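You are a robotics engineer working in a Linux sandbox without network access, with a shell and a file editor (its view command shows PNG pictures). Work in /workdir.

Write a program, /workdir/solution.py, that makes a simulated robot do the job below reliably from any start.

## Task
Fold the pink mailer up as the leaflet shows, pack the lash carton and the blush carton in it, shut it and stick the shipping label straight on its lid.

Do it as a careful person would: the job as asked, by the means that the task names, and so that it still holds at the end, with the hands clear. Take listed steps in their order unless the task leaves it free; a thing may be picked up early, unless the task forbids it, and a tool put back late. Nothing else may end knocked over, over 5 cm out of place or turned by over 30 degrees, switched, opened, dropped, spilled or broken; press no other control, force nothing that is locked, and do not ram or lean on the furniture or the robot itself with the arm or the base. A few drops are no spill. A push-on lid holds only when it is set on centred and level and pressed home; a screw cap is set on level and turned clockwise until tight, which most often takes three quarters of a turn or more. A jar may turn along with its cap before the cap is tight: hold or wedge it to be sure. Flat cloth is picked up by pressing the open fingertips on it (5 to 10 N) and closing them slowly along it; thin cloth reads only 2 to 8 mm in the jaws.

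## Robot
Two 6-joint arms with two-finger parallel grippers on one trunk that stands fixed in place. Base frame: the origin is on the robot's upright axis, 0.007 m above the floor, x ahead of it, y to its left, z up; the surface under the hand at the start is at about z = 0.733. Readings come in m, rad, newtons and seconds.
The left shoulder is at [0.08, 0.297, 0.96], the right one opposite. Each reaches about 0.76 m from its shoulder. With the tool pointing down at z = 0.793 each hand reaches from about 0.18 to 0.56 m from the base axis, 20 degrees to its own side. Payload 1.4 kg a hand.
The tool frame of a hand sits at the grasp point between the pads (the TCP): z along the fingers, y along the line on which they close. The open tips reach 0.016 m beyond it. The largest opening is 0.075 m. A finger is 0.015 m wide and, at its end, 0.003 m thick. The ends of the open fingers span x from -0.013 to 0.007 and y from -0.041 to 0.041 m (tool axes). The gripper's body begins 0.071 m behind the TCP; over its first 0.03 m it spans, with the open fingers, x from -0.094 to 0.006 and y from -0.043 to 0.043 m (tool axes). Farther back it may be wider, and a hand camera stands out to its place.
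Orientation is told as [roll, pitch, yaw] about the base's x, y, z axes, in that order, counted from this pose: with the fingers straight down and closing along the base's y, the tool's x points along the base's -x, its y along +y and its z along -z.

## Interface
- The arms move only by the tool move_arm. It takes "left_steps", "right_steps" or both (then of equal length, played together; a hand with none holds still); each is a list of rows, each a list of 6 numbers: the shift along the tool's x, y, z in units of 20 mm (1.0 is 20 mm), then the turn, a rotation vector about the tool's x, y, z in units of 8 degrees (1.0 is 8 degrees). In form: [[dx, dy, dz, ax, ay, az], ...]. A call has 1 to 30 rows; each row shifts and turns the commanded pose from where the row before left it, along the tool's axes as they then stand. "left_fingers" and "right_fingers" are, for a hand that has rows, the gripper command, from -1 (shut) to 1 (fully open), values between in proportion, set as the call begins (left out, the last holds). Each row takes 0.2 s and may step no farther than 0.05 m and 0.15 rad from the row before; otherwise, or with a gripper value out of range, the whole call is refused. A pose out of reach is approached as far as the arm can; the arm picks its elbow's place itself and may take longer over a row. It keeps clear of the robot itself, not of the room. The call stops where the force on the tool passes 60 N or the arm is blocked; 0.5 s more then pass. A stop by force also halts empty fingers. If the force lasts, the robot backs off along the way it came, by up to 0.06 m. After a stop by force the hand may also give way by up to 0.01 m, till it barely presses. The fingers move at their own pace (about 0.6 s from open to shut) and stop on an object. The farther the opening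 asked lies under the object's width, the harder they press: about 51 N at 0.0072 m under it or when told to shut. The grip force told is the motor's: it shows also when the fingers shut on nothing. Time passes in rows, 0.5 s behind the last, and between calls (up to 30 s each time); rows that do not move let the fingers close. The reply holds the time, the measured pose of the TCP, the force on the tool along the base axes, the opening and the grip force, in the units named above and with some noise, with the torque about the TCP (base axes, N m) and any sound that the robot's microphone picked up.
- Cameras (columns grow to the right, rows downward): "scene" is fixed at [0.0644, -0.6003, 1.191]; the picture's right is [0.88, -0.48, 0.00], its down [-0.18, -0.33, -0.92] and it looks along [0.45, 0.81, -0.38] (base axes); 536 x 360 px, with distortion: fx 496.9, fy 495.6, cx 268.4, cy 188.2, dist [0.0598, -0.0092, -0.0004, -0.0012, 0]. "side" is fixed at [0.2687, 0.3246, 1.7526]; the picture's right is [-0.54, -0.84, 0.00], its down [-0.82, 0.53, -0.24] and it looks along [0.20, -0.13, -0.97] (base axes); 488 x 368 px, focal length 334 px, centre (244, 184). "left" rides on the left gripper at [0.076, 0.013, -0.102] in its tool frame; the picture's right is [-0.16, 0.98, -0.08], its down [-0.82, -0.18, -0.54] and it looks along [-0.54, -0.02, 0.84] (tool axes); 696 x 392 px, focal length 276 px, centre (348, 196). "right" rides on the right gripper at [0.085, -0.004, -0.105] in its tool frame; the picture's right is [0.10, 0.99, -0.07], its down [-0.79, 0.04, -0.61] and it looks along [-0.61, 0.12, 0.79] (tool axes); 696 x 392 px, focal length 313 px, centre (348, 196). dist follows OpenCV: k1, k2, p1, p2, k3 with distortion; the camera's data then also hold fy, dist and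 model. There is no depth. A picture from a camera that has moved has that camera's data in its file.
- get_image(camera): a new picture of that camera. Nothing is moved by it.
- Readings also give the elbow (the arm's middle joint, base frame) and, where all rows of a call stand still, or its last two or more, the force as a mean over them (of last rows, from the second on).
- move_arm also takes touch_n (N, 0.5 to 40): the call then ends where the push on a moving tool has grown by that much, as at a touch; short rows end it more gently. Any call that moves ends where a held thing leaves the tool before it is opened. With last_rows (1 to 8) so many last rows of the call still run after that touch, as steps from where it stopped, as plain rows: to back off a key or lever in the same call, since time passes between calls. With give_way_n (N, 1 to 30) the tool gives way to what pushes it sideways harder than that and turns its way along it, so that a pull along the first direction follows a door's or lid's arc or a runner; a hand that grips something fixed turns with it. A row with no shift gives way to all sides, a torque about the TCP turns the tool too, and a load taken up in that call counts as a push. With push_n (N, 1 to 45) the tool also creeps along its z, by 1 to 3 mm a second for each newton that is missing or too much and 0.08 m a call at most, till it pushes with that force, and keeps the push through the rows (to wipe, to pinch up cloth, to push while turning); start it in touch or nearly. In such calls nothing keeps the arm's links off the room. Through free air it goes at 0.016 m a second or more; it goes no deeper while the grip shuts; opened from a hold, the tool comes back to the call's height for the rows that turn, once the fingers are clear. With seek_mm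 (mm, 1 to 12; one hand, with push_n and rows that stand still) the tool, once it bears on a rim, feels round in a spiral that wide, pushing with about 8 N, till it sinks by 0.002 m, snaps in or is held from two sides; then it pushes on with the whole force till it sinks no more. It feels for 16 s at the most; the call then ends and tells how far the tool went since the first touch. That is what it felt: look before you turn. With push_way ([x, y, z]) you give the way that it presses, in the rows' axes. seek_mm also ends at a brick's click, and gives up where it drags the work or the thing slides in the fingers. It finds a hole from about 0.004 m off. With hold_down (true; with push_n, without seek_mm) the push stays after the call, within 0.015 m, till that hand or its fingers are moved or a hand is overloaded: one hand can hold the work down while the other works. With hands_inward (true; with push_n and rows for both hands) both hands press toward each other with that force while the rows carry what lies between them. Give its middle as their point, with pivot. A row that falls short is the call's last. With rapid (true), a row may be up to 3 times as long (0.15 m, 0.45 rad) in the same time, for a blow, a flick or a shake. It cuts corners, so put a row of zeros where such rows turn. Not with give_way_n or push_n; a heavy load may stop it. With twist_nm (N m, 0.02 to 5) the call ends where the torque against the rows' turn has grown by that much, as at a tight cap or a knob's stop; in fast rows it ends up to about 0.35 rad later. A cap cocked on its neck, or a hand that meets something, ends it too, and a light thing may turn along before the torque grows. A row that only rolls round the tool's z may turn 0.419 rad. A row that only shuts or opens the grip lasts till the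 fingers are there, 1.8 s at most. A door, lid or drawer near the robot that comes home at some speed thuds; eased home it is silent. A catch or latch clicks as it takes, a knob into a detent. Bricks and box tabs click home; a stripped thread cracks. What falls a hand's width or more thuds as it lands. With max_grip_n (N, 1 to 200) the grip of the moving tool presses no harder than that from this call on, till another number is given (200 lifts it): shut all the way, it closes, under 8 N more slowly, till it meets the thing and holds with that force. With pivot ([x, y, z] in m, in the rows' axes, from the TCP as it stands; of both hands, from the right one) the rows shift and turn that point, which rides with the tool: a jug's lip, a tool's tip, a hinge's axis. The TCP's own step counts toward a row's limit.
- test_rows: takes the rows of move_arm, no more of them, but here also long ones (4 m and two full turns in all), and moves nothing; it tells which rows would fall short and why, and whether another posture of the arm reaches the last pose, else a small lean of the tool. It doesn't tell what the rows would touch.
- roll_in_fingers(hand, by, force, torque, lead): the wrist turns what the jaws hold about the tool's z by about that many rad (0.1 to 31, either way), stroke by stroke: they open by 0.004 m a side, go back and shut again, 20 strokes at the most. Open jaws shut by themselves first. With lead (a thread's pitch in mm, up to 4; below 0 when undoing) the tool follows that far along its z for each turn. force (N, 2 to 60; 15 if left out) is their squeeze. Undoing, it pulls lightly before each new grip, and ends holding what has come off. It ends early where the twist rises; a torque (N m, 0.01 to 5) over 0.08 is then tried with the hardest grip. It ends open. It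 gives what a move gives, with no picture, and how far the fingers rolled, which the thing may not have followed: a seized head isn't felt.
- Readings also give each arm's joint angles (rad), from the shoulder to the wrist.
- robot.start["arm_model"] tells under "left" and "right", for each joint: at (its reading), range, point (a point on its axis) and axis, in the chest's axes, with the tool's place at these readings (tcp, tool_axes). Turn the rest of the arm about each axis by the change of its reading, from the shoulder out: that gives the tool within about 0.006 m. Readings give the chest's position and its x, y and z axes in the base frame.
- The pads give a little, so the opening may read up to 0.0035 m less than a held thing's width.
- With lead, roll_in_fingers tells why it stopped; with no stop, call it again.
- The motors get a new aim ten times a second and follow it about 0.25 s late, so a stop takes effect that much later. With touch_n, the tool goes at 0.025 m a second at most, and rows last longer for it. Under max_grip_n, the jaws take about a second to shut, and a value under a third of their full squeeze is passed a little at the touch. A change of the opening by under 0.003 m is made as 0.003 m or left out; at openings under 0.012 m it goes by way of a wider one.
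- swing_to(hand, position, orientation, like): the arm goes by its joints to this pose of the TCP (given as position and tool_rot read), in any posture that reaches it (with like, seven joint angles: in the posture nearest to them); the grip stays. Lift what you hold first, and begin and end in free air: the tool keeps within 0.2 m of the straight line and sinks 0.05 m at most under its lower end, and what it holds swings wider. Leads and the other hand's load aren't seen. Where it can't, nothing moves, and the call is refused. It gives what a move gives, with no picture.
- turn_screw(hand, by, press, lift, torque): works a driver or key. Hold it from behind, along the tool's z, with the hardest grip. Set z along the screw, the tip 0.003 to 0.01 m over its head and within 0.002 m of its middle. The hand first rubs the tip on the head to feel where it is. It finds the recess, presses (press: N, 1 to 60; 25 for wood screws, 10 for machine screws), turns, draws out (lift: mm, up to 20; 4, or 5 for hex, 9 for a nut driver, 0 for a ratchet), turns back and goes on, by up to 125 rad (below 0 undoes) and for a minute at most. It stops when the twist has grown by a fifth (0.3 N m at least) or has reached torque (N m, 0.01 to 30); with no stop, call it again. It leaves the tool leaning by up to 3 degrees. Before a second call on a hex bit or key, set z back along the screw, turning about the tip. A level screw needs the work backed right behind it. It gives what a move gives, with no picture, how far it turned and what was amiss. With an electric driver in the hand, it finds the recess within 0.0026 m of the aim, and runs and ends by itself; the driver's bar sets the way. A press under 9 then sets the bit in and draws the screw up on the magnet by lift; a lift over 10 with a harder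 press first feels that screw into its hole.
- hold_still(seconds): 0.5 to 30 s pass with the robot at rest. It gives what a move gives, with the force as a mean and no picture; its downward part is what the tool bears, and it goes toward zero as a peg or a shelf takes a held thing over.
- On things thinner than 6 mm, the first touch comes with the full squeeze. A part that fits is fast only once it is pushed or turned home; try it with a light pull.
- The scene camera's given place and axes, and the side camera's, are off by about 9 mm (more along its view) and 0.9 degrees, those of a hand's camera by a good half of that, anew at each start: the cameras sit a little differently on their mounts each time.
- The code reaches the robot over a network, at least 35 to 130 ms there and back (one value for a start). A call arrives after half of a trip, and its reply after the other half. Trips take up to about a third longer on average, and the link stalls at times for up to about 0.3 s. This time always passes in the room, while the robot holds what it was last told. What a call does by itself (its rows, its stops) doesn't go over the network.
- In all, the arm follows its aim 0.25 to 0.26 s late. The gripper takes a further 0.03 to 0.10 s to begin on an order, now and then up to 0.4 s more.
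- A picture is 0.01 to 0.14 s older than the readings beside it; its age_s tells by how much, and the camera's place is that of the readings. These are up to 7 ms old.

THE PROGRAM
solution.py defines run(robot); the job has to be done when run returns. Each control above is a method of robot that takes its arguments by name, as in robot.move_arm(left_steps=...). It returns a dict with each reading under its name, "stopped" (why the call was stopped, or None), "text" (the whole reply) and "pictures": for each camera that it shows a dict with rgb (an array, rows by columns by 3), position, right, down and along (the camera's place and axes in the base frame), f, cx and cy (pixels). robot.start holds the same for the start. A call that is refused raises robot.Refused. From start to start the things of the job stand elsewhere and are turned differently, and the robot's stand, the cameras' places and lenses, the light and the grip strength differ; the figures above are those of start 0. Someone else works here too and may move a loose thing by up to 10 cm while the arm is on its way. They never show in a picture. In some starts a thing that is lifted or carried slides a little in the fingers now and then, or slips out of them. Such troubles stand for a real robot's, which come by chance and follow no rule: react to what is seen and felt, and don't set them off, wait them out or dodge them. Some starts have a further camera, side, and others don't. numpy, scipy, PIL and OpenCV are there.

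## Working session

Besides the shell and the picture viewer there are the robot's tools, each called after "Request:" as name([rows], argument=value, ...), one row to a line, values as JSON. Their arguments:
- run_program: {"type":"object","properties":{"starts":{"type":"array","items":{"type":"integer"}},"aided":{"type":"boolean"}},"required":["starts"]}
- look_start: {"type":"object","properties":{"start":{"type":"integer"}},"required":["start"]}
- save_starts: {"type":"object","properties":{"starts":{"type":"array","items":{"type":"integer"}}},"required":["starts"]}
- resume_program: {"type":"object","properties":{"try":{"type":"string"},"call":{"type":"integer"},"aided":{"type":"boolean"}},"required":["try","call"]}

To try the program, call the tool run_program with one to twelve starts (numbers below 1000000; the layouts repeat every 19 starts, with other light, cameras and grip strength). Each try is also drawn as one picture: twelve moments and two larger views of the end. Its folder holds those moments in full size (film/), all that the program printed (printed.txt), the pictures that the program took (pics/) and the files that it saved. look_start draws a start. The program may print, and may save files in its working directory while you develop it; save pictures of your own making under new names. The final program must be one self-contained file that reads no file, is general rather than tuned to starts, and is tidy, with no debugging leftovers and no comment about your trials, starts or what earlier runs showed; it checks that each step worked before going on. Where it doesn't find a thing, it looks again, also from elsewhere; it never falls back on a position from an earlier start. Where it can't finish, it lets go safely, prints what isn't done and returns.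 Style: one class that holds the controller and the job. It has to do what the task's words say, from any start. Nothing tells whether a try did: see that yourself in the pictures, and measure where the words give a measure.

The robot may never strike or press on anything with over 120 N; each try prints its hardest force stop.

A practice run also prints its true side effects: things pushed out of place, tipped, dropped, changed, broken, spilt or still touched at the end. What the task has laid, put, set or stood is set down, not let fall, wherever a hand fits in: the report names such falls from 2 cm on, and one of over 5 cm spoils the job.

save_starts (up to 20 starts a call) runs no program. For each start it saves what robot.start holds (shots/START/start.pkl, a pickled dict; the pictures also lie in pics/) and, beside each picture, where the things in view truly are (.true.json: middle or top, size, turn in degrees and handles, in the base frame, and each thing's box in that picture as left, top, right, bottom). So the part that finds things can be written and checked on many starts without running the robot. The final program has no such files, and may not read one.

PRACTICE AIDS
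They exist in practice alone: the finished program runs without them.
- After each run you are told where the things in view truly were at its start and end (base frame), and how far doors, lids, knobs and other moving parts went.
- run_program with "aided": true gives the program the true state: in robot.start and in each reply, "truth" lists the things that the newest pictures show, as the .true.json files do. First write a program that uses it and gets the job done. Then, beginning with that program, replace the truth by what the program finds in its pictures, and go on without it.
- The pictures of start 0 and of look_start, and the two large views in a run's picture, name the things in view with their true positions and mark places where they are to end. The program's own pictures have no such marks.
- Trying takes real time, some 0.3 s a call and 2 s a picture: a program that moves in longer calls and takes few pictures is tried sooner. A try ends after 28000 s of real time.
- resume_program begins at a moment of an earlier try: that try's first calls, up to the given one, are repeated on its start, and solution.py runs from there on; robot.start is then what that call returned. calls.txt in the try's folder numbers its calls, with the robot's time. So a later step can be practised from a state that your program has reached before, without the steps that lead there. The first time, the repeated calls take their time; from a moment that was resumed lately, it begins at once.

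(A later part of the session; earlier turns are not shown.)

Request:
resume_program(try="100_start313", call=70, aided=true)

```text
start 313: the program ran to its end; ended at 83 s after 0 calls; force stops 0; side effects: order lashes broken; picture: runs/101_start313/film.png
truly, at the start (base frame, m): pink mailer middle [0.439, 0.037, 0.74], turned -90.0 degrees; lash carton middle [0.579, 0.375, 0.748], turned 176.0 degrees; pink mailer inside top [0.443, 0.037, 0.742], turned -90.0 degrees; blush carton middle [0.628, 0.262, 0.748], turned -131.0 degrees; shipping label middle [0.562, -0.211, 0.814], turned -124.0 degrees; pink mailer left front ear middle [0.353, 0.157, 0.74], turned to -0.0 degrees (shut 90.0, open 0.0); pink mailer right front ear middle [0.353, -0.083, 0.74], turned to -0.0 degrees (shut 90.0, open 0.0); pink mailer front wall middle [0.352, 0.037, 0.74], turned to 0.0 degrees (shut 90.0, open 0.0); pink mailer left outer wall middle [0.439, 0.167, 0.74], turned to -0.0 degrees (shut 90.0, open 0.0); pink mailer left wall top middle [0.439, 0.202, 0.74], turned to 0.0 degrees (shut 90.0, open 0.0); pink mailer left inner wall middle [0.439, 0.236, 0.74], turned to 0.0 degrees (shut 90.0, open 0.0); pink mailer right outer wall middle [0.44, -0.093, 0.74], turned to -0.0 degrees (shut 90.0, open 0.0); pink mailer right wall top middle [0.44, -0.128, 0.74], turned to 0.0 degrees (shut 90.0, open 0.0); pink mailer right inner wall middle [0.44, -0.162, 0.74], turned to 0.0 degrees (shut 90.0, open 0.0); pink mailer left back ear middle [0.526, 0.157, 0.74], turned to 0.0 degrees (shut 90.0, open 0.0); pink mailer back wall middle [0.528, 0.037, 0.74], turned to -0.0 degrees (shut 90.0, open 0.0)
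truly, at the end (base frame, m): pink mailer middle [0.439, 0.037, 0.74], turned -90.0 degrees; lash carton middle [0.407, 0.456, 0.748], turned -156.0 degrees; pink mailer inside top [0.443, 0.037, 0.742], turned -90.0 degrees; blush carton middle [0.548, 0.497, 0.748], turned -67.0 degrees; shipping label middle [0.562, -0.211, 0.814], turned -124.0 degrees; pink mailer left inner wall middle [0.439, 0.236, 0.74], turned to 0.0 degrees (shut 90.0, open 0.0); pink mailer right inner wall middle [0.44, -0.162, 0.74], turned to 0.0 degrees (shut 90.0, open 0.0); pink mailer left wall top middle [0.439, 0.202, 0.74], turned to 0.0 degrees (shut 90.0, open 0.0); pink mailer right wall top middle [0.44, -0.128, 0.74], turned to 0.0 degrees (shut 90.0, open 0.0); pink mailer left outer wall middle [0.439, 0.167, 0.74], turned to -0.0 degrees (shut 90.0, open 0.0); pink mailer right outer wall middle [0.44, -0.093, 0.74], turned to -0.0 degrees (shut 90.0, open 0.0); pink mailer right front ear middle [0.353, -0.083, 0.74], turned to -0.0 degrees (shut 90.0, open 0.0); pink mailer left front ear middle [0.353, 0.157, 0.74], turned to -0.0 degrees (shut 90.0, open 0.0); pink mailer left back ear middle [0.526, 0.157, 0.74], turned to 0.0 degrees (shut 90.0, open 0.0); pink mailer right back ear middle [0.526, -0.083, 0.74], turned to 0.0 degrees (shut 90.0, open 0.0); label feeder middle [0.596, -0.234, 0.776], turned -124.0 degrees
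truly, parts that move: pink mailer left front ear turns from 90 (shut) to 0 (open) degrees: -0 at the start, -0 to -0 on the way, -0 at the end; pink mailer right front ear turns from 90 (shut) to 0 (open) degrees: -0 at the start, -0 to -0 on the way, -0 at the end; pink mailer front wall turns from 90 (shut) to 0 (open) degrees: 0 at the start, 0 to 0 on the way, 0 at the end; pink mailer left outer wall turns from 90 (shut) to 0 (open) degrees: -0 at the start, -0 to -0 on the way, -0 at the end; pink mailer left wall top turns from 90 (shut) to 0 (open) degrees: 0 at the start, 0 to 0 on the way, 0 at the end; pink mailer left inner wall turns from 90 (shut) to 0 (open) degrees: 0 at the start, 0 to 0 on the way, 0 at the end; pink mailer right outer wall turns from 90 (shut) to 0 (open) degrees: -0 at the start, -0 to -0 on the way, -0 at the end; pink mailer right wall top turns from 90 (shut) to 0 (open) degrees: 0 at the start, 0 to 0 on the way, 0 at the end
```

```bash
cd /workdir && cat > t79.py <<'E'
from lib import *
import sys
L=pickle.load(open(f'runs/{sys.argv[1]}/log.pkl','rb')); T={}
for name,k,r,st in L:
    n=r.get('n',0); T.update({t['name']:t for t in r.get('truth') or []})
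    if int(sys.argv[2])<=n<=int(sys.argv[3]) and 'left_position' in r:
        t=T[sys.argv[4]+' carton']; F=level_pose(*np.array(t['centre'])*1e3,t['yaw']*DEG); j=MailerJob.__new__(MailerJob); j.reading=r; P=invert(F)@j.read_tool('left')@pose(TIP)
        print(n,r['time'],t['centre'],t['yaw'],t['tilt'],P[:3,3].round(),(P[:3,1]*100).round(),k.get('max_grip_n',''),round(r['left_gripper_width']*1e3,1),r['left_finger_force'],r['left_wrist_force'][2],[l for l in r['text'].split('\n') if 'heard' in l])
E
python3 t79.py 100_start313 54 63 lash; python3 t79.py 100_start314 36 41 lash;  python3 t79.py 100_start312 391 394 lash
```

```text
55 64.9 [0.495, 0.384, 0.748] 176.0 0 [ 32.  16. 131.] [ 19. -98.  -0.]  74.8 0.0 1.0 []
57 66.5 [0.495, 0.384, 0.748] 176.0 0 [15. -7. 27.] [  -4. -100.    2.]  70.7 0.0 0.2 []
58 67.3 [0.495, 0.384, 0.748] 176.0 0 [18. -7. 24.] [  -4. -100.    2.]  70.7 0.0 0.4 []
59 68.2 [0.495, 0.384, 0.748] 176.0 0 [19. -7. -0.] [  -4. -100.    2.]  70.7 0.1 1.5 []
60 72.0 [0.495, 0.386, 0.748] 175.0 0 [20. -5. -3.] [  -2. -100.    2.] 8 43.9 5.9 0.6 ['heard: crack']
61 72.9 [0.488, 0.385, 0.773] 175.0 1 [20. -4. -2.] [  -2. -100.    2.]  43.9 6.4 -1.7 []
62 74.8 [0.405, 0.455, 0.776] -157.0 1 [19. -8. -1.] [  -2. -100.    2.]  43.9 6.4 -3.1 []
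63 76.1 [0.406, 0.456, 0.755] -156.0 0 [20. -8. -2.] [  -3. -100.    2.]  43.9 6.5 0.3 []
36 36.8 [0.575, 0.371, 0.756] 18.0 0 [-18.   3.  18.] [ -2. 100.  -4.]  65.1 0.1 -0.4 []
37 37.6 [0.575, 0.371, 0.756] 18.0 0 [-15.   3.  27.] [ -2. 100.  -4.]  65.1 0.0 -0.5 []
38 38.7 [0.575, 0.371, 0.756] 18.0 0 [-13.   3.  10.] [ -2. 100.  -4.]  65.1 0.0 1.0 []
39 42.4 [0.574, 0.374, 0.756] 18.0 0 [-14.   1.   8.] [ -2. 100.  -4.] 8 37.7 5.2 0.1 []
40 43.4 [0.572, 0.373, 0.779] 18.0 1 [-14.   1.   9.] [ -2. 100.  -3.]  37.7 5.1 -2.1 []
41 45.1 [0.566, 0.476, 0.787] 20.0 0 [-13.   4.   8.] [ -2. 100.  -2.]  37.7 5.4 -0.3 []
391 550.5 [0.352, 0.322, 0.745] -5.0 0 [-14.   4.  28.] [ -4. 100.  -1.]  67.7 0.0 2.2 []
392 551.5 [0.352, 0.322, 0.745] -5.0 0 [-14.   4.   3.] [ -4. 100.  -1.]  67.7 0.0 3.1 []
393 554.8 [0.352, 0.324, 0.745] -6.0 0 [-15.   1.   2.] [ -6. 100.  -1.] 8 42.5 8.0 1.5 []
394 555.8 [0.349, 0.323, 0.773] -6.0 0 [-15.   2.   2.] [ -6. 100.  -1.]  42.5 7.2 -1.1 []
```

```bash
cd /workdir && grep -h "heard" runs/0[89]*/out.txt runs/1*/out.txt | sed -E "s/.*(heard[^']*)'.*/\1/" | sort | uniq -c; grep -l crack runs/*/out.txt; H='lbe|lfe|llw|l' ./m.sh placed n=9 k=2 nokeep=1 | sed -E 's/ F\[[^]]*\]//g; s/ (lbe|lfe|llw|l)=-?[0-9]+//g; s/^\[([0-9]+) [0-9.]+\]/\1/' | tr -s ' ' | grep -E " (pulled|105|29|soft|pressed)|TROUBLE" | head -9 | cut -c1-200
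```

```text
     14 heard: click, click
      1 heard: crack
      1 heard: thud, thud
runs/100_start313/out.txt
79 pulled r[-5 -1 6] w5.4 box[ 0 -0 2] -0 tilt2 bw=95 fw=89 rbe=87 rfe=85 | R.pad>right_back_ear:11
96 105 r[0 1 0] w58.1 bw=82 fw=87 rbe=89 rfe=89 riw=21 row=90 rwt=79 | R.tip>right_inner:3
99 29 r[ 0 -8 -1] w29.2 box[-1 -0 -0] 0 bw=84 fw=87 rbe=89 rfe=89 riw=65 row=89 rwt=94 | R.pad>right_outer:4 R.pad>right_inner:3
100 soft 24 r[ 0 -7 -2] w8.8 box[-1 -0 0] 1 bw=84 fw=88 rbe=89 rfe=89 riw=91 row=89 rwt=90 | R.pad>right_outer:25 R.pad>right_inner:28 R.fin>right_inner:9
```

```bash
cd /workdir && grep -n -m1 -B8 TROUBLE /tmp/m.txt | cut -c1-170
```

```text
87-128 29 r[ 0 -8 -1] w29.2 box[-1 -0 -0] 0 bw=84 fw=87 l=-23 riw=68 | R.pad>right_outer:4 R.pad>right_inner:2
88-129 soft 24 r[-3 -7 -4] w14.7 box[-3 2 1] 1 tilt1 bw=81 fw=88 l=-24 riw=112 rwt=71 | R.pad>right_outer:27 R.pad>right_inner:25 R.fin>right_inner:9 R.pad>right_front_ea
89-130 soft 36 r[-3 -6 -4] w14.8 box[-5 3 0] 1 bw=81 fw=87 l=-24 riw=112 row=85 rwt=71 | R.fing>right_front_ear:2 R.pad>right_front_ear:27 R.fin>right_outer:11 R.pad>righ
90-131 soft 200 r[-4 -5 -4] w14.8 box[-5 4 0] 1 bw=81 fw=87 l=-24 riw=112 row=85 rwt=71 | R.pad>right_front_ear:25 R.pad>right_outer:26 R.fin>right_outer:9 R.fing>right_f
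91-132 soft 200 r[-4 -5 -4] w14.8 box[-5 4 0] 1 bw=81 fw=87 l=-24 riw=112 row=85 rwt=71 | R.pad>right_front_ear:26 R.pad>right_outer:25 R.fin>right_outer:10 R.fing>right_
92- ! 134 250.3 ['heard: click, click']
93-136 seen 0% ri-18 box[ 0 0 53] 0 tilt21 bw=79 fw=74 liw=4 low=8 lwt=4 l=-24 riw=110 row=70 rwt=74 | R.pad>right_front_ear:45 R.pad>right_outer:25 R.fing>right_outer:20
94-Trouble while folding the right side: the inner wall did not lock.
95:TROUBLE build_side:1774 the inner wall did not lock
```

```bash
cd /workdir && cat > f.sh <<'E'
#!/bin/bash
sed -E 's/ F\[[^]]*\]//g; s/ [lr](be|fe)=-?[0-9]+//g; s/ ([rl](iw|ow|wt)|bw|fw)=(8[6-9]|9[0-4])//g; s/^\[([0-9]+) [0-9.]+\]/\1/; s/\[ +/[/g' | tr -s ' ' | cut -c1-${W:-200}
E
chmod +x f.sh; ./m.sh placed n=9 | ./f.sh > /tmp/m.txt; grep -E "TROUBLE|==|DONE|FAIL|pressed" /tmp/m.txt | cut -c1-140; sed -n '/packed/,/ at r.*rlw=9/p' /tmp/m.txt | grep -v seen | tail -24
```

```text
DONE shut
```

```bash
cd /workdir && grep -v seen /tmp/m.txt | tail -44 | head -27
```

```text
201 up l[1 1 -3] w50.0 l=-25 | L.pad>blush_carton:1
207 down l[-1 -1 0] w49.9 l=-25 | L.pad>blush_carton:4
lash [27.4 1.4 2.7] 0 [101. 48.] [101. 48.] -1.5275888202286012
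blush [-49.2 1.3 2.7] 0 [50. 50.] [50. 50.] 0.7537912691787945
 lash [27. 1. 12.] -180 0 blush [-49. 1. 12.] -90 0 shipping [250. 138. 75.] -36 0
218 grip r[1 0 1] w2.5 l=-24 | R.pad>front:6
220 hold r[-1 -4 1] w2.5 box[-2 -5 0] -0 l=-24 | 
223 astride l[2 -1 -3] w44.0 l=-24 BENT{'l': 4} | 
225 upright l[2 -2 -3] w2.5 box[-0 1 0] 0 llw=28 l=12 | L.pad>left_wing:8
226 turned l[-2 0 -2] w2.5 box[-2 1 1] 1 tilt1 llw=102 | 
227 off l[2 2 0] w44.0 box[-2 1 0] 1 llw=54 | L.pad>left_wing:1
228 at l[1 0 -2] w66.0 box[-2 1 0] 0 llw=54 | 
229 90 l[8 -3 -1] w66.0 box[-2 1 0] 0 llw=103 l=-4 | L.tip>left_wing:2
230 135 l[2 3 0] w66.1 box[-2 1 0] 1 llw=135 l=-10 | L.tip>left_wing:3 L.pad>left_wing:2
231 170 l[-7 2 -1] w7.9 box[-2 2 0] 0 llw=171 | L.pad>left_wing:25 L.pad>lid:13
232 off l[0 0 -1] w66.0 box[-2 2 0] 0 llw=98 l=-4 | L.pad>lid:8 L.pad>left_wing:26
242 grip l[1 1 2] w2.5 box[-0 2 0] 0 llw=98 l=-3 | L.pad>front:7
243 hold l[1 1 2] w2.5 box[-0 2 0] 0 llw=98 l=-3 | 
246 astride r[-1 0 2] w44.0 llw=97 l=-3 | 
248 turned r[2 1 3] w2.5 box[2 3 1] -1 tilt1 llw=96 rlw=102 | R.pad>right_wing:11
249 off r[-2 2 0] w44.0 box[2 3 1] -0 tilt1 llw=96 rlw=54 | R.pad>right_wing:1
250 at r[0 0 -1] w66.0 box[2 3 0] -0 tilt1 llw=96 rlw=54 | 
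251 90 r[-9 -5 0] w66.0 box[2 2 1] -0 tilt1 llw=96 l=-4 rlw=104 | R.tip>right_wing:2
252 135 r[-1 4 2] w66.1 box[3 2 0] -1 llw=96 l=-10 rlw=135 | R.tip>right_wing:2 R.pad>right_wing:2
253 170 r[8 2 1] w7.8 box[2 2 1] -0 tilt1 llw=96 rlw=171 | R.pad>right_wing:26 R.pad>lid:19
254 off r[0 0 0] w66.0 box[2 2 0] -0 llw=96 l=-4 rlw=99 | R.pad>lid:11 R.pad>right_wing:25
257 at r[-1 -3 1] w36.0 llw=95 l=-3 rlw=98 BENT{'r': 9} | 
```

```bash
cd /workdir && sed -n '/def on_top/,/^$/p;/def lay_label/,$p' src/g_label.py
```

```text
    def on_top(self, x, y, up, press=0):
        return self.near("left", (x, y, LID_TOP + up), slant(25, 0), (-1, 0, 0), (0, 0, -press))

    def lay_label(self, lid, rake):
        """Lines the held label up over the lid by the left camera, lays it on and presses it down."""
        point = lambda *args: self.on_label(lid, 18, rake, *args)
        self.move(speed=120, right=[point(0, 70), point(-2, 40)])
        self.move(fingers={"left": 75}, speed=200, left=[self.near("left", (x, 20, 165), slant(8, 0), (-1, 0, 0)) for x in (-200, -28)])
        self.settle("right"); status(self, "above", "right")
        usual = self.tip("right") @ invert(self.on_label(BASE, -6, rake)[0])
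        held = self.trace_label([self.look("left")], usual)
        require(held is not None, "the label was not seen in the jaws")
        slip = invert(held) @ usual; dprint('slip', slip[:2, 3], yaw_of(slip) / DEG); cartons(self)
        if np.linalg.norm(carry(slip, LABEL) - LABEL, axis=1).max() > 5:
            lid = lid @ slip
            self.move(right=[point(-2, 40)])
            self.settle("right")
        self.way_back.clear()
        self.move(fingers={"left": 0}, speed=50, right=[point(-2, 26), point(1, 14), point(3, 4)], left=[self.goal["left"]]); status(self, "down", "right")
        self.move(speed=100, left=[self.on_top(0, 15 * np.sign(lid[0, 1]), *step) for step in ((15,), (0,), (0, 8), (0, 8))]); status(self, "press", "left", "right")
        self.move(fingers={"right": 14}, speed=40, right=[point(3, 8)] * 3 + [point(24, 9)]); status(self, "out", "right")
        self.move(right=[(pose((0, -aside, 0)) @ point(24, up)[0], SLACK) for aside, up in ((40, 30), (110, 80), (230, 90))]); status(self, "away", "right")
        self.move(speed=100, left=[self.on_top(0, 15 * np.sign(lid[0, 1]), up) for up in (0, 12)] + [
            self.on_top(x, y, *step) for x, y in ((0, -10), (-14, -30), (20, -30), (20, 30), (-14, 30))
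            for step in ((12,), (0,), (0, 6), (0, 6), (0,), (12,))]); status(self, "dabbed", "left")
```

```bash
cd /workdir && python3 - <<'E'
from ed import sub
sub('h_job','''        require(self.angles["lid"] < 25, "the lid stands half open")
        self.shut_lid("right")
        self.angles["tuck"] = 90
        self.locate(SIDE, {"lid": 90})
''','''        if self.angles["lid"] < 25:
            self.shut_lid("right")
            self.angles["tuck"] = 90
            self.locate(SIDE, {"lid": 90})
        if 68 < self.angles["lid"] <= 86:
            self.move(speed=100, left=[self.on_top(0, -35, *step) for step in ((60,), (0,), (0, 12), (0, 12), (0, 12), (0,), (60,))])
            self.locate(SIDE, {"lid": 90})
''')
E
./b.sh 99
```

```text
(no output)
```

Request:
run_program(starts=[303,304,305,307,308,309,310,311,312,313,314], aided=true)

```text
start 303: the program ran to its end; ended at 798 s after 543 calls; force stops 0; side effects: order box front is still touched; picture: runs/102_start303/film.png
truly, at the start (base frame, m): pink mailer middle [0.401, -0.124, 0.732], turned -99.0 degrees; lash carton middle [0.479, 0.153, 0.739], turned 37.0 degrees; pink mailer inside top [0.405, -0.125, 0.733], turned -99.0 degrees; blush carton middle [0.557, 0.27, 0.74], turned -18.0 degrees; shipping label middle [0.446, -0.536, 0.805], turned -91.0 degrees; pink mailer right outer wall middle [0.38, -0.252, 0.732], turned to -0.0 degrees (shut 90.0, open 0.0); pink mailer right front ear middle [0.296, -0.229, 0.732], turned to -0.0 degrees (shut 90.0, open 0.0); pink mailer right wall top middle [0.375, -0.287, 0.732], turned to 0.0 degrees (shut 90.0, open 0.0); pink mailer front wall middle [0.314, -0.11, 0.732], turned to 0.0 degrees (shut 90.0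, open 0.0); pink mailer right back ear middle [0.467, -0.256, 0.732], turned to 0.0 degrees (shut 90.0, open 0.0); pink mailer right inner wall middle [0.369, -0.321, 0.732], turned to 0.0 degrees (shut 90.0, open 0.0); pink mailer back wall middle [0.488, -0.138, 0.732], turned to -0.0 degrees (shut 90.0, open 0.0); pink mailer right lid wing middle [0.556, -0.26, 0.732], turned to 0.0 degrees (shut 90.0, open 0.0); pink mailer left front ear middle [0.334, 0.008, 0.732], turned to -0.0 degrees (shut 90.0, open 0.0); pink mailer left outer wall middle [0.421, 0.004, 0.732], turned to -0.0 degrees (shut 90.0, open 0.0); pink mailer lid middle [0.573, -0.151, 0.732], turned to -0.0 degrees (shut 90.0, open 0.0)
truly, at the end (base frame, m): pink mailer middle [0.429, 0.046, 0.732], turned -91.0 degrees; lash carton middle [0.429, 0.02, 0.742], turned -90.0 degrees; pink mailer inside top [0.433, 0.046, 0.733], turned -91.0 degrees; blush carton middle [0.428, 0.094, 0.743], turned -179.0 degrees; shipping label middle [0.446, -0.536, 0.805], turned -91.0 degrees; pink mailer left wall top middle [0.43, 0.141, 0.795], turned to 89.2 degrees (shut 90.0, open 0.0); pink mailer left inner wall middle [0.43, 0.137, 0.764], turned to 90.1 degrees (shut 90.0, open 0.0); pink mailer front wall middle [0.372, 0.047, 0.763], turned to 89.6 degrees (shut 90.0, open 0.0); pink mailer left outer wall middle [0.43, 0.144, 0.763], turned to 89.6 degrees (shut 90.0, open 0.0); pink mailer left lid wing middle [0.465, 0.13, 0.851], turned to 93.8 degrees (shut 90.0, open 0.0); pink mailer right lid wing middle [0.476, -0.064, 0.85], turned to 22.4 degrees (shut 90.0, open 0.0); pink mailer back wall middle [0.485, 0.045, 0.763], turned to 90.7 degrees (shut 90.0, open 0.0); pink mailer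 lid middle [0.486, 0.045, 0.85], turned to -2.7 degrees (shut 90.0, open 0.0); pink mailer right wall top middle [0.427, -0.05, 0.795], turned to 92.2 degrees (shut 90.0, open 0.0); pink mailer right inner wall middle [0.427, -0.046, 0.763], turned to 87.2 degrees (shut 90.0, open 0.0); pink mailer right outer wall middle [0.427, -0.053, 0.763], turned to 89.6 degrees (shut 90.0, open 0.0)
truly, parts that move: pink mailer right outer wall turns from 90 (shut) to 0 (open) degrees: -0 at the start, -2.4 to 90.4 on the way, 89.6 at the end; pink mailer right front ear turns from 90 (shut) to 0 (open) degrees: -0 at the start, -0.3 to 167.2 on the way, 89.5 at the end; pink mailer right wall top turns from 90 (shut) to 0 (open) degrees: 0 at the start, 0 to 99 on the way, 92.2 at the end; pink mailer front wall turns from 90 (shut) to 0 (open) degrees: 0 at the start, 0 to 122.3 on the way, 89.6 at the end; pink mailer right back ear turns from 90 (shut) to 0 (open) degrees: 0 at the start, -44.9 to 166.4 on the way, 89.5 at the end; pink mailer right inner wall turns from 90 (shut) to 0 (open) degrees: 0 at the start, 0 to 105.7 on the way, 87.2 at the end; pink mailer back wall turns from 90 (shut) to 0 (open) degrees: -0 at the start, -0 to 162.5 on the way, 90.7 at the end; pink mailer right lid wing turns from 90 (shut) to 0 (open) degrees: 0 at the start, 0 to 102 on the way, 22.4 at the end
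Trouble while folding the left wing: the wing sprang back too far.
Trouble while folding the left wing: the wing sprang back too far.
Trouble while folding the right wing and the tuck flap: the wing sprang back too far.
Trouble while folding the right wing and the tuck flap: the wing sprang back too far.
Trouble while folding the right wing and the tuck flap: the wing sprang back too far.

start 304: the program ran to its end; ended at 763 s after 516 calls; force stops 0; side effects: none; picture: runs/102_start304/film.png
truly, at the start (base frame, m): pink mailer middle [0.448, 0.125, 0.734], turned -116.0 degrees; lash carton middle [0.499, 0.513, 0.742], turned -24.0 degrees; pink mailer inside top [0.452, 0.124, 0.736], turned -116.0 degrees; blush carton middle [0.406, 0.391, 0.741], turned -83.0 degrees; shipping label middle [0.472, -0.224, 0.808], turned -63.0 degrees; pink mailer right front ear middle [0.317, 0.057, 0.734], turned to -0.0 degrees (shut 90.0, open 0.0); pink mailer right inner wall middle [0.36, -0.053, 0.734], turned to 0.0 degrees (shut 90.0, open 0.0); pink mailer right wall top middle [0.375, -0.022, 0.734], turned to 0.0 degrees (shut 90.0, open 0.0); pink mailer right outer wall middle [0.39, 0.009, 0.734], turned to -0.0 degrees (shut 90.0, open 0.0); pink mailer front wall middle [0.37, 0.164, 0.734], turned to 0.0 degrees (shut 90.0, open 0.0); pink mailer right back ear middle [0.472, -0.021, 0.734], turned to 0.0 degrees (shut 90.0, open 0.0); pink mailer left front ear middle [0.424, 0.271, 0.734], turned to -0.0 degrees (shut 90.0, open 0.0); pink mailer back wall middle [0.527, 0.086, 0.734], turned to -0.0 degrees (shut 90.0, open 0.0); pink mailer left outer wall middle [0.506, 0.242, 0.734], turned to -0.0 degrees (shut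 90.0, open 0.0); pink mailer left wall top middle [0.521, 0.273, 0.734], turned to 0.0 degrees (shut 90.0, open 0.0); pink mailer right lid wing middle [0.556, -0.051, 0.734], turned to 0.0 degrees (shut 90.0, open 0.0)
truly, at the end (base frame, m): pink mailer middle [0.457, 0.106, 0.734], turned -87.0 degrees; lash carton middle [0.459, 0.074, 0.745], turned -87.0 degrees; pink mailer inside top [0.461, 0.106, 0.736], turned -87.0 degrees; blush carton middle [0.455, 0.153, 0.744], turned 4.0 degrees; shipping label middle [0.472, -0.224, 0.808], turned -63.0 degrees; pink mailer left lid wing middle [0.487, 0.193, 0.853], turned to 94.4 degrees (shut 90.0, open 0.0); pink mailer right lid wing middle [0.512, -0.001, 0.853], turned to 18.6 degrees (shut 90.0, open 0.0); pink mailer left wall top middle [0.452, 0.201, 0.797], turned to 90.2 degrees (shut 90.0, open 0.0); pink mailer right wall top middle [0.461, 0.011, 0.798], turned to 86.5 degrees (shut 90.0, open 0.0); pink mailer left outer wall middle [0.452, 0.204, 0.766], turned to 89.6 degrees (shut 90.0, open 0.0); pink mailer left inner wall middle [0.452, 0.197, 0.766], turned to 89.2 degrees (shut 90.0, open 0.0); label feeder middle [0.508, -0.206, 0.77], turned -63.0 degrees; pink mailer right outer wall middle [0.461, 0.008, 0.766], turned to 89.6 degrees (shut 90.0, open 0.0); pink mailer right inner wall middle [0.461, 0.015, 0.767], turned to 92.8 degrees (shut 90.0, open 0.0); pink mailer tuck flap middle [0.517, 0.109, 0.935], turned to 0.0 degrees (shut 90.0, open 0.0); pink mailer lid middle [0.515, 0.109, 0.852], turned to -1.9 degrees (shut 90.0, open 0.0)
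truly, parts that move: pink mailer right front ear turns from 90 (shut) to 0 (open) degrees: -0 at the start, -2 to 166.5 on the way, 89.5 at the end; pink mailer right inner wall turns from 90 (shut) to 0 (open) degrees: 0 at the start, 0 to 110.1 on the way, 92.8 at the end; pink mailer right wall top turns from 90 (shut) to 0 (open) degrees: 0 at the start, 0 to 98 on the way, 86.5 at the end; pink mailer right outer wall turns from 90 (shut) to 0 (open) degrees: -0 at the start, -1.2 to 90.4 on the way, 89.6 at the end; pink mailer front wall turns from 90 (shut) to 0 (open) degrees: 0 at the start, -1.3 to 118.7 on the way, 89.2 at the end; pink mailer right back ear turns from 90 (shut) to 0 (open) degrees: 0 at the start, -78.8 to 162.7 on the way, 89.5 at the end; pink mailer left front ear turns from 90 (shut) to 0 (open) degrees: -0 at the start, -0 to 154.9 on the way, 89.5 at the end; pink mailer back wall turns from 90 (shut) to 0 (open) degrees: -0 at the start, -0.1 to 151.3 on the way, 90.2 at the end
Trouble while folding the right wing and the tuck flap: the wing sprang back too far.
Trouble while folding the right wing and the tuck flap: the wing sprang back too far.
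Trouble while folding the right wing and the tuck flap: the wing sprang back too far.
Trouble while folding the right wing and the tuck flap: the wing sprang back too far.

start 305: the program ran to its end; ended at 572 s after 391 calls; force stops 0; side effects: none; picture: runs/102_start305/film.png
truly, at the start (base frame, m): pink mailer middle [0.48, -0.071, 0.751], turned 98.0 degrees; lash carton middle [0.362, 0.16, 0.759], turned -79.0 degrees; pink mailer inside top [0.476, -0.072, 0.753], turned 98.0 degrees; blush carton middle [0.524, 0.339, 0.758], turned 86.0 degrees; shipping label middle [0.455, -0.429, 0.825], turned -96.0 degrees; pink mailer lid middle [0.307, -0.094, 0.751], turned to -0.0 degrees (shut 90.0, open 0.0); pink mailer tuck flap middle [0.225, -0.105, 0.751], turned to -0.0 degrees (shut 90.0, open 0.0); pink mailer left lid wing middle [0.321, -0.204, 0.751], turned to 0.0 degrees (shut 90.0, open 0.0); pink mailer back wall middle [0.393, -0.083, 0.751], turned to -0.0 degrees (shut 90.0, open 0.0); pink mailer left back ear middle [0.41, -0.202, 0.751], turned to 0.0 degrees (shut 90.0, open 0.0); pink mailer right lid wing middle [0.292, 0.015, 0.751], turned to 0.0 degrees (shut 90.0, open 0.0); pink mailer right back ear middle [0.378, 0.036, 0.751], turned to 0.0 degrees (shut 90.0, open 0.0); pink mailer left outer wall middle [0.497, -0.2, 0.751], turned to -0.0 degrees (shut 90.0, open 0.0); pink mailer left wall top middle [0.502, -0.235, 0.751], turned to 0.0 degrees (shut 90.0, open 0.0); pink mailer right outer wall middle [0.463, 0.058, 0.751], turned to -0.0 degrees (shut 90.0, open 0.0); pink mailer left inner wall middle [0.507, -0.268, 0.751], turned to 0.0 degrees (shut 90.0, open 0.0)
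truly, at the end (base frame, m): pink mailer middle [0.426, 0.04, 0.751], turned -90.0 degrees; lash carton middle [0.371, 0.37, 0.759], turned 13.0 degrees; pink mailer inside top [0.43, 0.04, 0.753], turned -90.0 degrees; blush carton middle [0.529, 0.407, 0.758], turned 14.0 degrees; shipping label middle [0.455, -0.429, 0.825], turned -96.0 degrees; pink mailer right wall top middle [0.425, -0.098, 0.804], turned to 35.5 degrees (shut 90.0, open 0.0); pink mailer right inner wall middle [0.425, -0.069, 0.818], turned to 71.8 degrees (shut 90.0, open 0.0); pink mailer left lid wing middle [0.521, 0.149, 0.857], turned to 4.2 degrees (shut 90.0, open 0.0); pink mailer right lid wing middle [0.52, -0.072, 0.856], turned to 0.0 degrees (shut 90.0, open 0.0); pink mailer left inner wall middle [0.428, 0.239, 0.752], turned to 1.0 degrees (shut 90.0, open 0.0); pink mailer right outer wall middle [0.425, -0.078, 0.776], turned to 51.5 degrees (shut 90.0, open 0.0); pink mailer left front ear middle [0.365, 0.159, 0.782], turned to 18.9 degrees (shut 90.0, open 0.0); pink mailer left wall top middle [0.427, 0.204, 0.751], turned to 1.0 degrees (shut 90.0, open 0.0); pink mailer right front ear middle [0.378, -0.056, 0.789], turned to 87.8 degrees (shut 90.0, open 0.0); pink mailer right back ear middle [0.458, -0.056, 0.783], turned to 88.3 degrees (shut 90.0, open 0.0); pink mailer left outer wall middle [0.427, 0.17, 0.751], turned to 0.1 degrees (shut 90.0, open 0.0)
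truly, parts that move: pink mailer lid turns from 90 (shut) to 0 (open) degrees: -0 at the start, -69.4 to 1.3 on the way, -36.8 at the end; pink mailer tuck flap turns from 90 (shut) to 0 (open) degrees: -0 at the start, -0 to -0 on the way, 0 at the end; pink mailer left lid wing turns from 90 (shut) to 0 (open) degrees: 0 at the start, 0 to 12.7 on the way, 4.2 at the end; pink mailer back wall turns from 90 (shut) to 0 (open) degrees: -0 at the start, -0.1 to 162.2 on the way, 87 at the end; pink mailer left back ear turns from 90 (shut) to 0 (open) degrees: 0 at the start, -78.3 to 42.7 on the way, -42.6 at the end; pink mailer right lid wing turns from 90 (shut) to 0 (open) degrees: 0 at the start, 0 to 0.7 on the way, 0 at the end; pink mailer right back ear turns from 90 (shut) to 0 (open) degrees: 0 at the start, -44.7 to 170.1 on the way, 88.3 at the end; pink mailer left outer wall turns from 90 (shut) to 0 (open) degrees: -0 at the start, -12 to 2.2 on the way, 0.1 at the end
Trouble while folding the right side: the inner wall did not lock.
Trouble while folding the right side: the inner wall did not lock.
Trouble while folding the right side: the inner wall did not lock.
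Trouble while folding the right side: the inner wall did not lock.

start 307: the program ran to its end; ended at 830 s after 554 calls; force stops 0; side effects: order box front is still touched; picture: runs/102_start307/film.png
truly, at the start (base frame, m): pink mailer middle [0.447, 0.092, 0.732], turned -61.0 degrees; lash carton middle [0.367, 0.349, 0.739], turned -21.0 degrees; pink mailer inside top [0.45, 0.093, 0.733], turned -61.0 degrees; blush carton middle [0.655, 0.348, 0.739], turned 36.0 degrees; shipping label middle [0.482, -0.341, 0.805], turned -98.0 degrees; pink mailer front wall middle [0.37, 0.05, 0.732], turned to 0.0 degrees (shut 90.0, open 0.0); pink mailer right front ear middle [0.428, -0.055, 0.732], turned to -0.0 degrees (shut 90.0, open 0.0); pink mailer left wall top middle [0.368, 0.236, 0.732], turned to 0.0 degrees (shut 90.0, open 0.0); pink mailer left inner wall middle [0.352, 0.266, 0.732], turned to 0.0 degrees (shut 90.0, open 0.0); pink mailer left outer wall middle [0.385, 0.206, 0.732], turned to -0.0 degrees (shut 90.0, open 0.0); pink mailer left front ear middle [0.313, 0.155, 0.732], turned to -0.0 degrees (shut 90.0, open 0.0); pink mailer left back ear middle [0.466, 0.238, 0.732], turned to 0.0 degrees (shut 90.0, open 0.0); pink mailer right outer wall middle [0.509, -0.023, 0.732], turned to -0.0 degrees (shut 90.0, open 0.0); pink mailer right wall top middle [0.526, -0.053, 0.732], turned to 0.0 degrees (shut 90.0, open 0.0); pink mailer right inner wall middle [0.542, -0.083, 0.732], turned to 0.0 degrees (shut 90.0, open 0.0); pink mailer back wall middle [0.524, 0.134, 0.732], turned to -0.0 degrees (shut 90.0, open 0.0)
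truly, at the end (base frame, m): pink mailer middle [0.445, 0.031, 0.732], turned -88.0 degrees; lash carton middle [0.448, 0.005, 0.742], turned -88.0 degrees; pink mailer inside top [0.449, 0.031, 0.733], turned -88.0 degrees; blush carton middle [0.446, 0.079, 0.742], turned -88.0 degrees; shipping label middle [0.482, -0.341, 0.805], turned -98.0 degrees; pink mailer front wall middle [0.388, 0.029, 0.763], turned to 89.5 degrees (shut 90.0, open 0.0); pink mailer left wall top middle [0.442, 0.126, 0.795], turned to 87.4 degrees (shut 90.0, open 0.0); pink mailer left inner wall middle [0.442, 0.122, 0.764], turned to 91.9 degrees (shut 90.0, open 0.0); pink mailer left outer wall middle [0.442, 0.13, 0.763], turned to 89.6 degrees (shut 90.0, open 0.0); pink mailer left back ear middle [0.473, 0.127, 0.762], turned to 89.5 degrees (shut 90.0, open 0.0); pink mailer left lid wing middle [0.478, 0.118, 0.851], turned to 93.3 degrees (shut 90.0, open 0.0); pink mailer right lid wing middle [0.499, -0.076, 0.851], turned to 21.8 degrees (shut 90.0, open 0.0); pink mailer back wall middle [0.501, 0.033, 0.764], turned to 90.0 degrees (shut 90.0, open 0.0); pink mailer lid middle [0.504, 0.033, 0.85], turned to -2.9 degrees (shut 90.0, open 0.0); pink mailer right wall top middle [0.448, -0.064, 0.795], turned to 89.0 degrees (shut 90.0, open 0.0); pink mailer right inner wall middle [0.448, -0.06, 0.764], turned to 90.4 degrees (shut 90.0, open 0.0)
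truly, parts that move: pink mailer front wall turns from 90 (shut) to 0 (open) degrees: 0 at the start, 0 to 123.4 on the way, 89.5 at the end; pink mailer right front ear turns from 90 (shut) to 0 (open) degrees: -0 at the start, -2.3 to 169.4 on the way, 89.5 at the end; pink mailer left wall top turns from 90 (shut) to 0 (open) degrees: 0 at the start, 0 to 98.3 on the way, 87.4 at the end; pink mailer left inner wall turns from 90 (shut) to 0 (open) degrees: 0 at the start, 0 to 109.2 on the way, 91.9 at the end; pink mailer left outer wall turns from 90 (shut) to 0 (open) degrees: -0 at the start, -12.1 to 90.4 on the way, 89.6 at the end; pink mailer left front ear turns from 90 (shut) to 0 (open) degrees: -0 at the start, -0 to 155.6 on the way, 89.5 at the end; pink mailer left back ear turns from 90 (shut) to 0 (open) degrees: 0 at the start, -78.7 to 172 on the way, 89.5 at the end; pink mailer right outer wall turns from 90 (shut) to 0 (open) degrees: -0 at the start, -1.2 to 90.4 on the way, 89.6 at the end
Trouble while folding the left wing: the wing sprang back too far.
Trouble while folding the left wing: the wing sprang back too far.
Trouble while folding the left wing: the wing sprang back too far.
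Trouble while folding the right wing and the tuck flap: the wing sprang back too far.
Trouble while folding the right wing and the tuck flap: the wing sprang back too far.

start 308: the program ran to its end; ended at 862 s after 571 calls; force stops 0; side effects: none; picture: runs/102_start308/film.png
truly, at the start (base frame, m): pink mailer middle [0.383, 0.061, 0.742], turned -61.0 degrees; lash carton middle [0.612, 0.334, 0.749], turned -119.0 degrees; pink mailer inside top [0.386, 0.063, 0.744], turned -61.0 degrees; blush carton middle [0.444, 0.355, 0.75], turned -107.0 degrees; shipping label middle [0.52, -0.219, 0.816], turned -123.0 degrees; pink mailer left inner wall middle [0.286, 0.235, 0.742], turned to 0.0 degrees (shut 90.0, open 0.0); pink mailer front wall middle [0.306, 0.019, 0.742], turned to 0.0 degrees (shut 90.0, open 0.0); pink mailer left wall top middle [0.303, 0.205, 0.742], turned to 0.0 degrees (shut 90.0, open 0.0); pink mailer left outer wall middle [0.32, 0.175, 0.742], turned to -0.0 degrees (shut 90.0, open 0.0); pink mailer right front ear middle [0.365, -0.086, 0.742], turned to -0.0 degrees (shut 90.0, open 0.0); pink mailer left back ear middle [0.4, 0.208, 0.742], turned to 0.0 degrees (shut 90.0, open 0.0); pink mailer left front ear middle [0.249, 0.124, 0.742], turned to -0.0 degrees (shut 90.0, open 0.0); pink mailer right outer wall middle [0.446, -0.053, 0.742], turned to -0.0 degrees (shut 90.0, open 0.0); pink mailer left lid wing middle [0.482, 0.242, 0.742], turned to 0.0 degrees (shut 90.0, open 0.0); pink mailer right wall top middle [0.463, -0.083, 0.742], turned to 0.0 degrees (shut 90.0, open 0.0); pink mailer back wall middle [0.46, 0.104, 0.742], turned to -0.0 degrees (shut 90.0, open 0.0)
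truly, at the end (base frame, m): pink mailer middle [0.437, 0.045, 0.742], turned -63.0 degrees; lash carton middle [0.446, 0.03, 0.752], turned 116.0 degrees; pink mailer inside top [0.441, 0.047, 0.744], turned -63.0 degrees; blush carton middle [0.414, 0.103, 0.753], turned 27.0 degrees; shipping label middle [0.52, -0.219, 0.816], turned -123.0 degrees; pink mailer right lid wing middle [0.475, -0.032, 0.824], turned to 93.0 degrees (shut 90.0, open 0.0); pink mailer left lid wing middle [0.396, 0.121, 0.824], turned to 90.8 degrees (shut 90.0, open 0.0); pink mailer right wall top middle [0.481, -0.039, 0.805], turned to 94.3 degrees (shut 90.0, open 0.0); pink mailer left wall top middle [0.393, 0.13, 0.806], turned to 86.2 degrees (shut 90.0, open 0.0); pink mailer right outer wall middle [0.482, -0.042, 0.774], turned to 89.6 degrees (shut 90.0, open 0.0); pink mailer tuck flap middle [0.387, 0.019, 0.875], turned to 43.4 degrees (shut 90.0, open 0.0); pink mailer left outer wall middle [0.392, 0.133, 0.774], turned to 89.6 degrees (shut 90.0, open 0.0); pink mailer left inner wall middle [0.395, 0.126, 0.775], turned to 93.1 degrees (shut 90.0, open 0.0); label feeder middle [0.553, -0.241, 0.778], turned -123.0 degrees; pink mailer lid middle [0.449, 0.051, 0.841], turned to 48.6 degrees (shut 90.0, open 0.0); pink mailer front wall middle [0.387, 0.019, 0.774], turned to 89.6 degrees (shut 90.0, open 0.0)
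truly, parts that move: pink mailer left inner wall turns from 90 (shut) to 0 (open) degrees: 0 at the start, 0 to 106.1 on the way, 93.1 at the end; pink mailer front wall turns from 90 (shut) to 0 (open) degrees: 0 at the start, -0.7 to 119.2 on the way, 89.6 at the end; pink mailer left wall top turns from 90 (shut) to 0 (open) degrees: 0 at the start, 0 to 98.9 on the way, 86.2 at the end; pink mailer left outer wall turns from 90 (shut) to 0 (open) degrees: -0 at the start, -6.5 to 90.4 on the way, 89.6 at the end; pink mailer right front ear turns from 90 (shut) to 0 (open) degrees: -0 at the start, -0 to 167.9 on the way, 89.5 at the end; pink mailer left back ear turns from 90 (shut) to 0 (open) degrees: 0 at the start, -75.9 to 172 on the way, 89.5 at the end; pink mailer left front ear turns from 90 (shut) to 0 (open) degrees: -0 at the start, -0 to 159.5 on the way, 89.5 at the end; pink mailer right outer wall turns from 90 (shut) to 0 (open) degrees: -0 at the start, -1.7 to 90.4 on the way, 89.6 at the end
Trouble while folding the left wing: the wing sprang back too far.
Trouble while folding the left wing: the wing sprang back too far.
Trouble while folding the left wing: the wing sprang back too far.
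Trouble while shutting the lid: the lid is not home.
Trouble while shutting the lid: the lid is not home.

start 309: the program ran to its end; ended at 693 s after 536 calls; force stops 0; side effects: none; picture: runs/102_start309/film.png
truly, at the start (base frame, m): pink mailer middle [0.424, 0.062, 0.737], turned 134.0 degrees; lash carton middle [0.475, 0.383, 0.744], turned 7.0 degrees; pink mailer inside top [0.421, 0.059, 0.738], turned 134.0 degrees; blush carton middle [0.636, 0.342, 0.745], turned -109.0 degrees; shipping label middle [0.467, -0.303, 0.81], turned -67.0 degrees; pink mailer lid middle [0.299, -0.06, 0.737], turned to -0.0 degrees (shut 90.0, open 0.0); pink mailer right inner wall middle [0.285, 0.204, 0.737], turned to 0.0 degrees (shut 90.0, open 0.0); pink mailer tuck flap middle [0.24, -0.118, 0.737], turned to -0.0 degrees (shut 90.0, open 0.0); pink mailer right wall top middle [0.309, 0.18, 0.737], turned to -0.0 degrees (shut 90.0, open 0.0); pink mailer right lid wing middle [0.222, 0.018, 0.737], turned to 0.0 degrees (shut 90.0, open 0.0); pink mailer right outer wall middle [0.333, 0.155, 0.737], turned to -0.0 degrees (shut 90.0, open 0.0); pink mailer right front ear middle [0.402, 0.209, 0.737], turned to -0.0 degrees (shut 90.0, open 0.0); pink mailer back wall middle [0.361, 0.0, 0.737], turned to -0.0 degrees (shut 90.0, open 0.0); pink mailer right back ear middle [0.278, 0.087, 0.737], turned to 0.0 degrees (shut 90.0, open 0.0); pink mailer left lid wing middle [0.376, -0.139, 0.737], turned to 0.0 degrees (shut 90.0, open 0.0); pink mailer left back ear middle [0.446, -0.084, 0.737], turned to 0.0 degrees (shut 90.0, open 0.0)
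truly, at the end (base frame, m): pink mailer middle [0.409, 0.19, 0.737], turned -90.0 degrees; lash carton middle [0.408, 0.16, 0.747], turned -91.0 degrees; pink mailer inside top [0.413, 0.19, 0.738], turned -90.0 degrees; blush carton middle [0.418, 0.063, 0.76], turned -180.0 degrees; shipping label middle [0.467, -0.303, 0.81], turned -67.0 degrees; pink mailer right wall top middle [0.409, 0.095, 0.8], turned to 87.3 degrees (shut 90.0, open 0.0); pink mailer left wall top middle [0.408, 0.285, 0.8], turned to 86.2 degrees (shut 90.0, open 0.0); pink mailer left lid wing middle [0.498, 0.301, 0.845], turned to 6.1 degrees (shut 90.0, open 0.0); pink mailer right lid wing middle [0.502, 0.08, 0.843], turned to -1.5 degrees (shut 90.0, open 0.0); pink mailer right outer wall middle [0.409, 0.092, 0.769], turned to 89.6 degrees (shut 90.0, open 0.0); pink mailer left outer wall middle [0.408, 0.289, 0.769], turned to 89.6 degrees (shut 90.0, open 0.0); pink mailer right inner wall middle [0.409, 0.099, 0.769], turned to 92.0 degrees (shut 90.0, open 0.0); pink mailer left inner wall middle [0.408, 0.281, 0.769], turned to 93.1 degrees (shut 90.0, open 0.0); pink mailer left back ear middle [0.44, 0.285, 0.767], turned to 89.5 degrees (shut 90.0, open 0.0); pink mailer lid middle [0.5, 0.19, 0.843], turned to -37.5 degrees (shut 90.0, open 0.0); pink mailer front wall middle [0.352, 0.19, 0.768], turned to 89.6 degrees (shut 90.0, open 0.0)
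truly, parts that move: pink mailer lid turns from 90 (shut) to 0 (open) degrees: -0 at the start, -70.3 to 1.1 on the way, -37.5 at the end; pink mailer right inner wall turns from 90 (shut) to 0 (open) degrees: 0 at the start, -0.2 to 108.7 on the way, 92 at the end; pink mailer tuck flap turns from 90 (shut) to 0 (open) degrees: -0 at the start, -0 to 0.1 on the way, 0.1 at the end; pink mailer right wall top turns from 90 (shut) to 0 (open) degrees: -0 at the start, -0 to 97.7 on the way, 87.3 at the end; pink mailer right lid wing turns from 90 (shut) to 0 (open) degrees: 0 at the start, -1.5 to 0 on the way, -1.5 at the end; pink mailer right outer wall turns from 90 (shut) to 0 (open) degrees: -0 at the start, -1.6 to 90.4 on the way, 89.6 at the end; pink mailer right front ear turns from 90 (shut) to 0 (open) degrees: -0 at the start, -1.9 to 167 on the way, 89.5 at the end; pink mailer back wall turns from 90 (shut) to 0 (open) degrees: -0 at the start, -0 to 162.2 on the way, 89.2 at the end
Trouble while packing the cartons: the tray is not where it was.
Trouble while packing the cartons: the blush carton was not found.
Trouble while packing the cartons: the blush carton was not found.
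Trouble while packing the cartons: the blush carton was not found.

start 310: the program ran to its end; ended at 829 s after 557 calls; force stops 0; side effects: none; picture: runs/102_start310/film.png
truly, at the start (base frame, m): pink mailer middle [0.543, -0.074, 0.745], turned 85.0 degrees; lash carton middle [0.442, 0.169, 0.751], turned 150.0 degrees; pink mailer inside top [0.539, -0.074, 0.746], turned 85.0 degrees; blush carton middle [0.713, 0.104, 0.752], turned -174.0 degrees; shipping label middle [0.279, -0.461, 0.818], turned -108.0 degrees; pink mailer left lid wing middle [0.359, -0.17, 0.745], turned to 0.0 degrees (shut 90.0, open 0.0); pink mailer tuck flap middle [0.286, -0.053, 0.745], turned to -0.0 degrees (shut 90.0, open 0.0); pink mailer lid middle [0.369, -0.06, 0.745], turned to -0.0 degrees (shut 90.0, open 0.0); pink mailer left back ear middle [0.446, -0.187, 0.745], turned to 0.0 degrees (shut 90.0, open 0.0); pink mailer back wall middle [0.455, -0.067, 0.745], turned to -0.0 degrees (shut 90.0, open 0.0); pink mailer right lid wing middle [0.378, 0.05, 0.745], turned to 0.0 degrees (shut 90.0, open 0.0); pink mailer left outer wall middle [0.532, -0.204, 0.745], turned to -0.0 degrees (shut 90.0, open 0.0); pink mailer left wall top middle [0.529, -0.239, 0.745], turned to 0.0 degrees (shut 90.0, open 0.0); pink mailer left inner wall middle [0.526, -0.273, 0.745], turned to 0.0 degrees (shut 90.0, open 0.0); label feeder middle [0.317, -0.473, 0.781], turned -108.0 degrees; pink mailer right back ear middle [0.467, 0.052, 0.745], turned to 0.0 degrees (shut 90.0, open 0.0)
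truly, at the end (base frame, m): pink mailer middle [0.425, 0.004, 0.745], turned -88.0 degrees; lash carton middle [0.43, -0.016, 0.754], turned 91.0 degrees; pink mailer inside top [0.429, 0.004, 0.746], turned -88.0 degrees; blush carton middle [0.429, 0.066, 0.755], turned 90.0 degrees; shipping label middle [0.279, -0.461, 0.818], turned -108.0 degrees; pink mailer right lid wing middle [0.487, -0.105, 0.863], turned to 0.0 degrees (shut 90.0, open 0.0); pink mailer right wall top middle [0.428, -0.091, 0.807], turned to 95.0 degrees (shut 90.0, open 0.0); pink mailer left lid wing middle [0.472, 0.114, 0.863], turned to 22.5 degrees (shut 90.0, open 0.0); pink mailer right outer wall middle [0.428, -0.095, 0.776], turned to 89.6 degrees (shut 90.0, open 0.0); pink mailer right inner wall middle [0.428, -0.088, 0.776], turned to 85.4 degrees (shut 90.0, open 0.0); pink mailer right back ear middle [0.459, -0.09, 0.775], turned to 89.5 degrees (shut 90.0, open 0.0); pink mailer left wall top middle [0.422, 0.099, 0.808], turned to 86.0 degrees (shut 90.0, open 0.0); pink mailer left outer wall middle [0.422, 0.102, 0.776], turned to 89.6 degrees (shut 90.0, open 0.0); pink mailer left inner wall middle [0.422, 0.095, 0.777], turned to 93.3 degrees (shut 90.0, open 0.0); pink mailer lid middle [0.484, 0.006, 0.863], turned to -4.1 degrees (shut 90.0, open 0.0); pink mailer tuck flap middle [0.489, 0.006, 0.945], turned to 0.0 degrees (shut 90.0, open 0.0)
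truly, parts that move: pink mailer left lid wing turns from 90 (shut) to 0 (open) degrees: 0 at the start, 0 to 101.2 on the way, 22.5 at the end; pink mailer tuck flap turns from 90 (shut) to 0 (open) degrees: -0 at the start, -0 to -0 on the way, 0 at the end; pink mailer lid turns from 90 (shut) to 0 (open) degrees: -0 at the start, -67.4 to 10.4 on the way, -4.1 at the end; pink mailer left back ear turns from 90 (shut) to 0 (open) degrees: 0 at the start, -78.7 to 172 on the way, 89.5 at the end; pink mailer back wall turns from 90 (shut) to 0 (open) degrees: -0 at the start, -0 to 162.4 on the way, 90.6 at the end; pink mailer right lid wing turns from 90 (shut) to 0 (open) degrees: 0 at the start, 0 to 0 on the way, 0 at the end; pink mailer left outer wall turns from 90 (shut) to 0 (open) degrees: -0 at the start, -4 to 90.4 on the way, 89.6 at the end; pink mailer left wall top turns from 90 (shut) to 0 (open) degrees: 0 at the start, 0 to 98.6 on the way, 86 at the end
Trouble while folding the left wing: the wing sprang back too far.
Trouble while folding the left wing: the wing sprang back too far.
Trouble while folding the left wing: the wing sprang back too far.
Trouble while folding the left wing: the wing sprang back too far.

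start 311: the program ran to its end; ended at 753 s after 491 calls; force stops 0; side effects: none; picture: runs/102_start311/film.png
truly, at the start (base frame, m): pink mailer middle [0.438, 0.067, 0.744], turned -120.0 degrees; lash carton middle [0.371, 0.334, 0.751], turned 91.0 degrees; pink mailer inside top [0.442, 0.065, 0.745], turned -120.0 degrees; blush carton middle [0.466, 0.375, 0.751], turned -131.0 degrees; shipping label middle [0.464, -0.27, 0.817], turned -65.0 degrees; pink mailer right front ear middle [0.303, 0.007, 0.744], turned to -0.0 degrees (shut 90.0, open 0.0); pink mailer right wall top middle [0.356, -0.076, 0.744], turned to 0.0 degrees (shut 90.0, open 0.0); pink mailer right outer wall middle [0.373, -0.045, 0.744], turned to -0.0 degrees (shut 90.0, open 0.0); pink mailer right inner wall middle [0.339, -0.105, 0.744], turned to 0.0 degrees (shut 90.0, open 0.0); pink mailer left front ear middle [0.423, 0.214, 0.744], turned to -0.0 degrees (shut 90.0, open 0.0); pink mailer front wall middle [0.362, 0.111, 0.744], turned to 0.0 degrees (shut 90.0, open 0.0); pink mailer right back ear middle [0.453, -0.08, 0.744], turned to 0.0 degrees (shut 90.0, open 0.0); pink mailer left outer wall middle [0.503, 0.18, 0.744], turned to -0.0 degrees (shut 90.0, open 0.0); pink mailer left wall top middle [0.521, 0.21, 0.744], turned to 0.0 degrees (shut 90.0, open 0.0); pink mailer left inner wall middle [0.538, 0.24, 0.744], turned to 0.0 degrees (shut 90.0, open 0.0); pink mailer back wall middle [0.515, 0.023, 0.744], turned to -0.0 degrees (shut 90.0, open 0.0)
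truly, at the end (base frame, m): pink mailer middle [0.437, 0.03, 0.744], turned -86.0 degrees; lash carton middle [0.44, 0.019, 0.754], turned -87.0 degrees; pink mailer inside top [0.441, 0.03, 0.745], turned -86.0 degrees; blush carton middle [0.436, 0.095, 0.754], turned 94.0 degrees; shipping label middle [0.464, -0.27, 0.817], turned -65.0 degrees; pink mailer right lid wing middle [0.506, -0.075, 0.862], turned to 0.0 degrees (shut 90.0, open 0.0); pink mailer left lid wing middle [0.48, 0.142, 0.863], turned to 22.3 degrees (shut 90.0, open 0.0); pink mailer right wall top middle [0.444, -0.065, 0.807], turned to 91.6 degrees (shut 90.0, open 0.0); pink mailer right outer wall middle [0.444, -0.068, 0.775], turned to 89.6 degrees (shut 90.0, open 0.0); pink mailer right inner wall middle [0.444, -0.061, 0.776], turned to 87.8 degrees (shut 90.0, open 0.0); pink mailer left wall top middle [0.429, 0.125, 0.807], turned to 87.1 degrees (shut 90.0, open 0.0); pink mailer right back ear middle [0.475, -0.063, 0.774], turned to 89.5 degrees (shut 90.0, open 0.0); label feeder middle [0.501, -0.253, 0.78], turned -65.0 degrees; pink mailer left outer wall middle [0.429, 0.128, 0.775], turned to 89.6 degrees (shut 90.0, open 0.0); pink mailer left inner wall middle [0.429, 0.121, 0.776], turned to 92.3 degrees (shut 90.0, open 0.0); pink mailer lid middle [0.497, 0.035, 0.861], turned to -5.9 degrees (shut 90.0, open 0.0)
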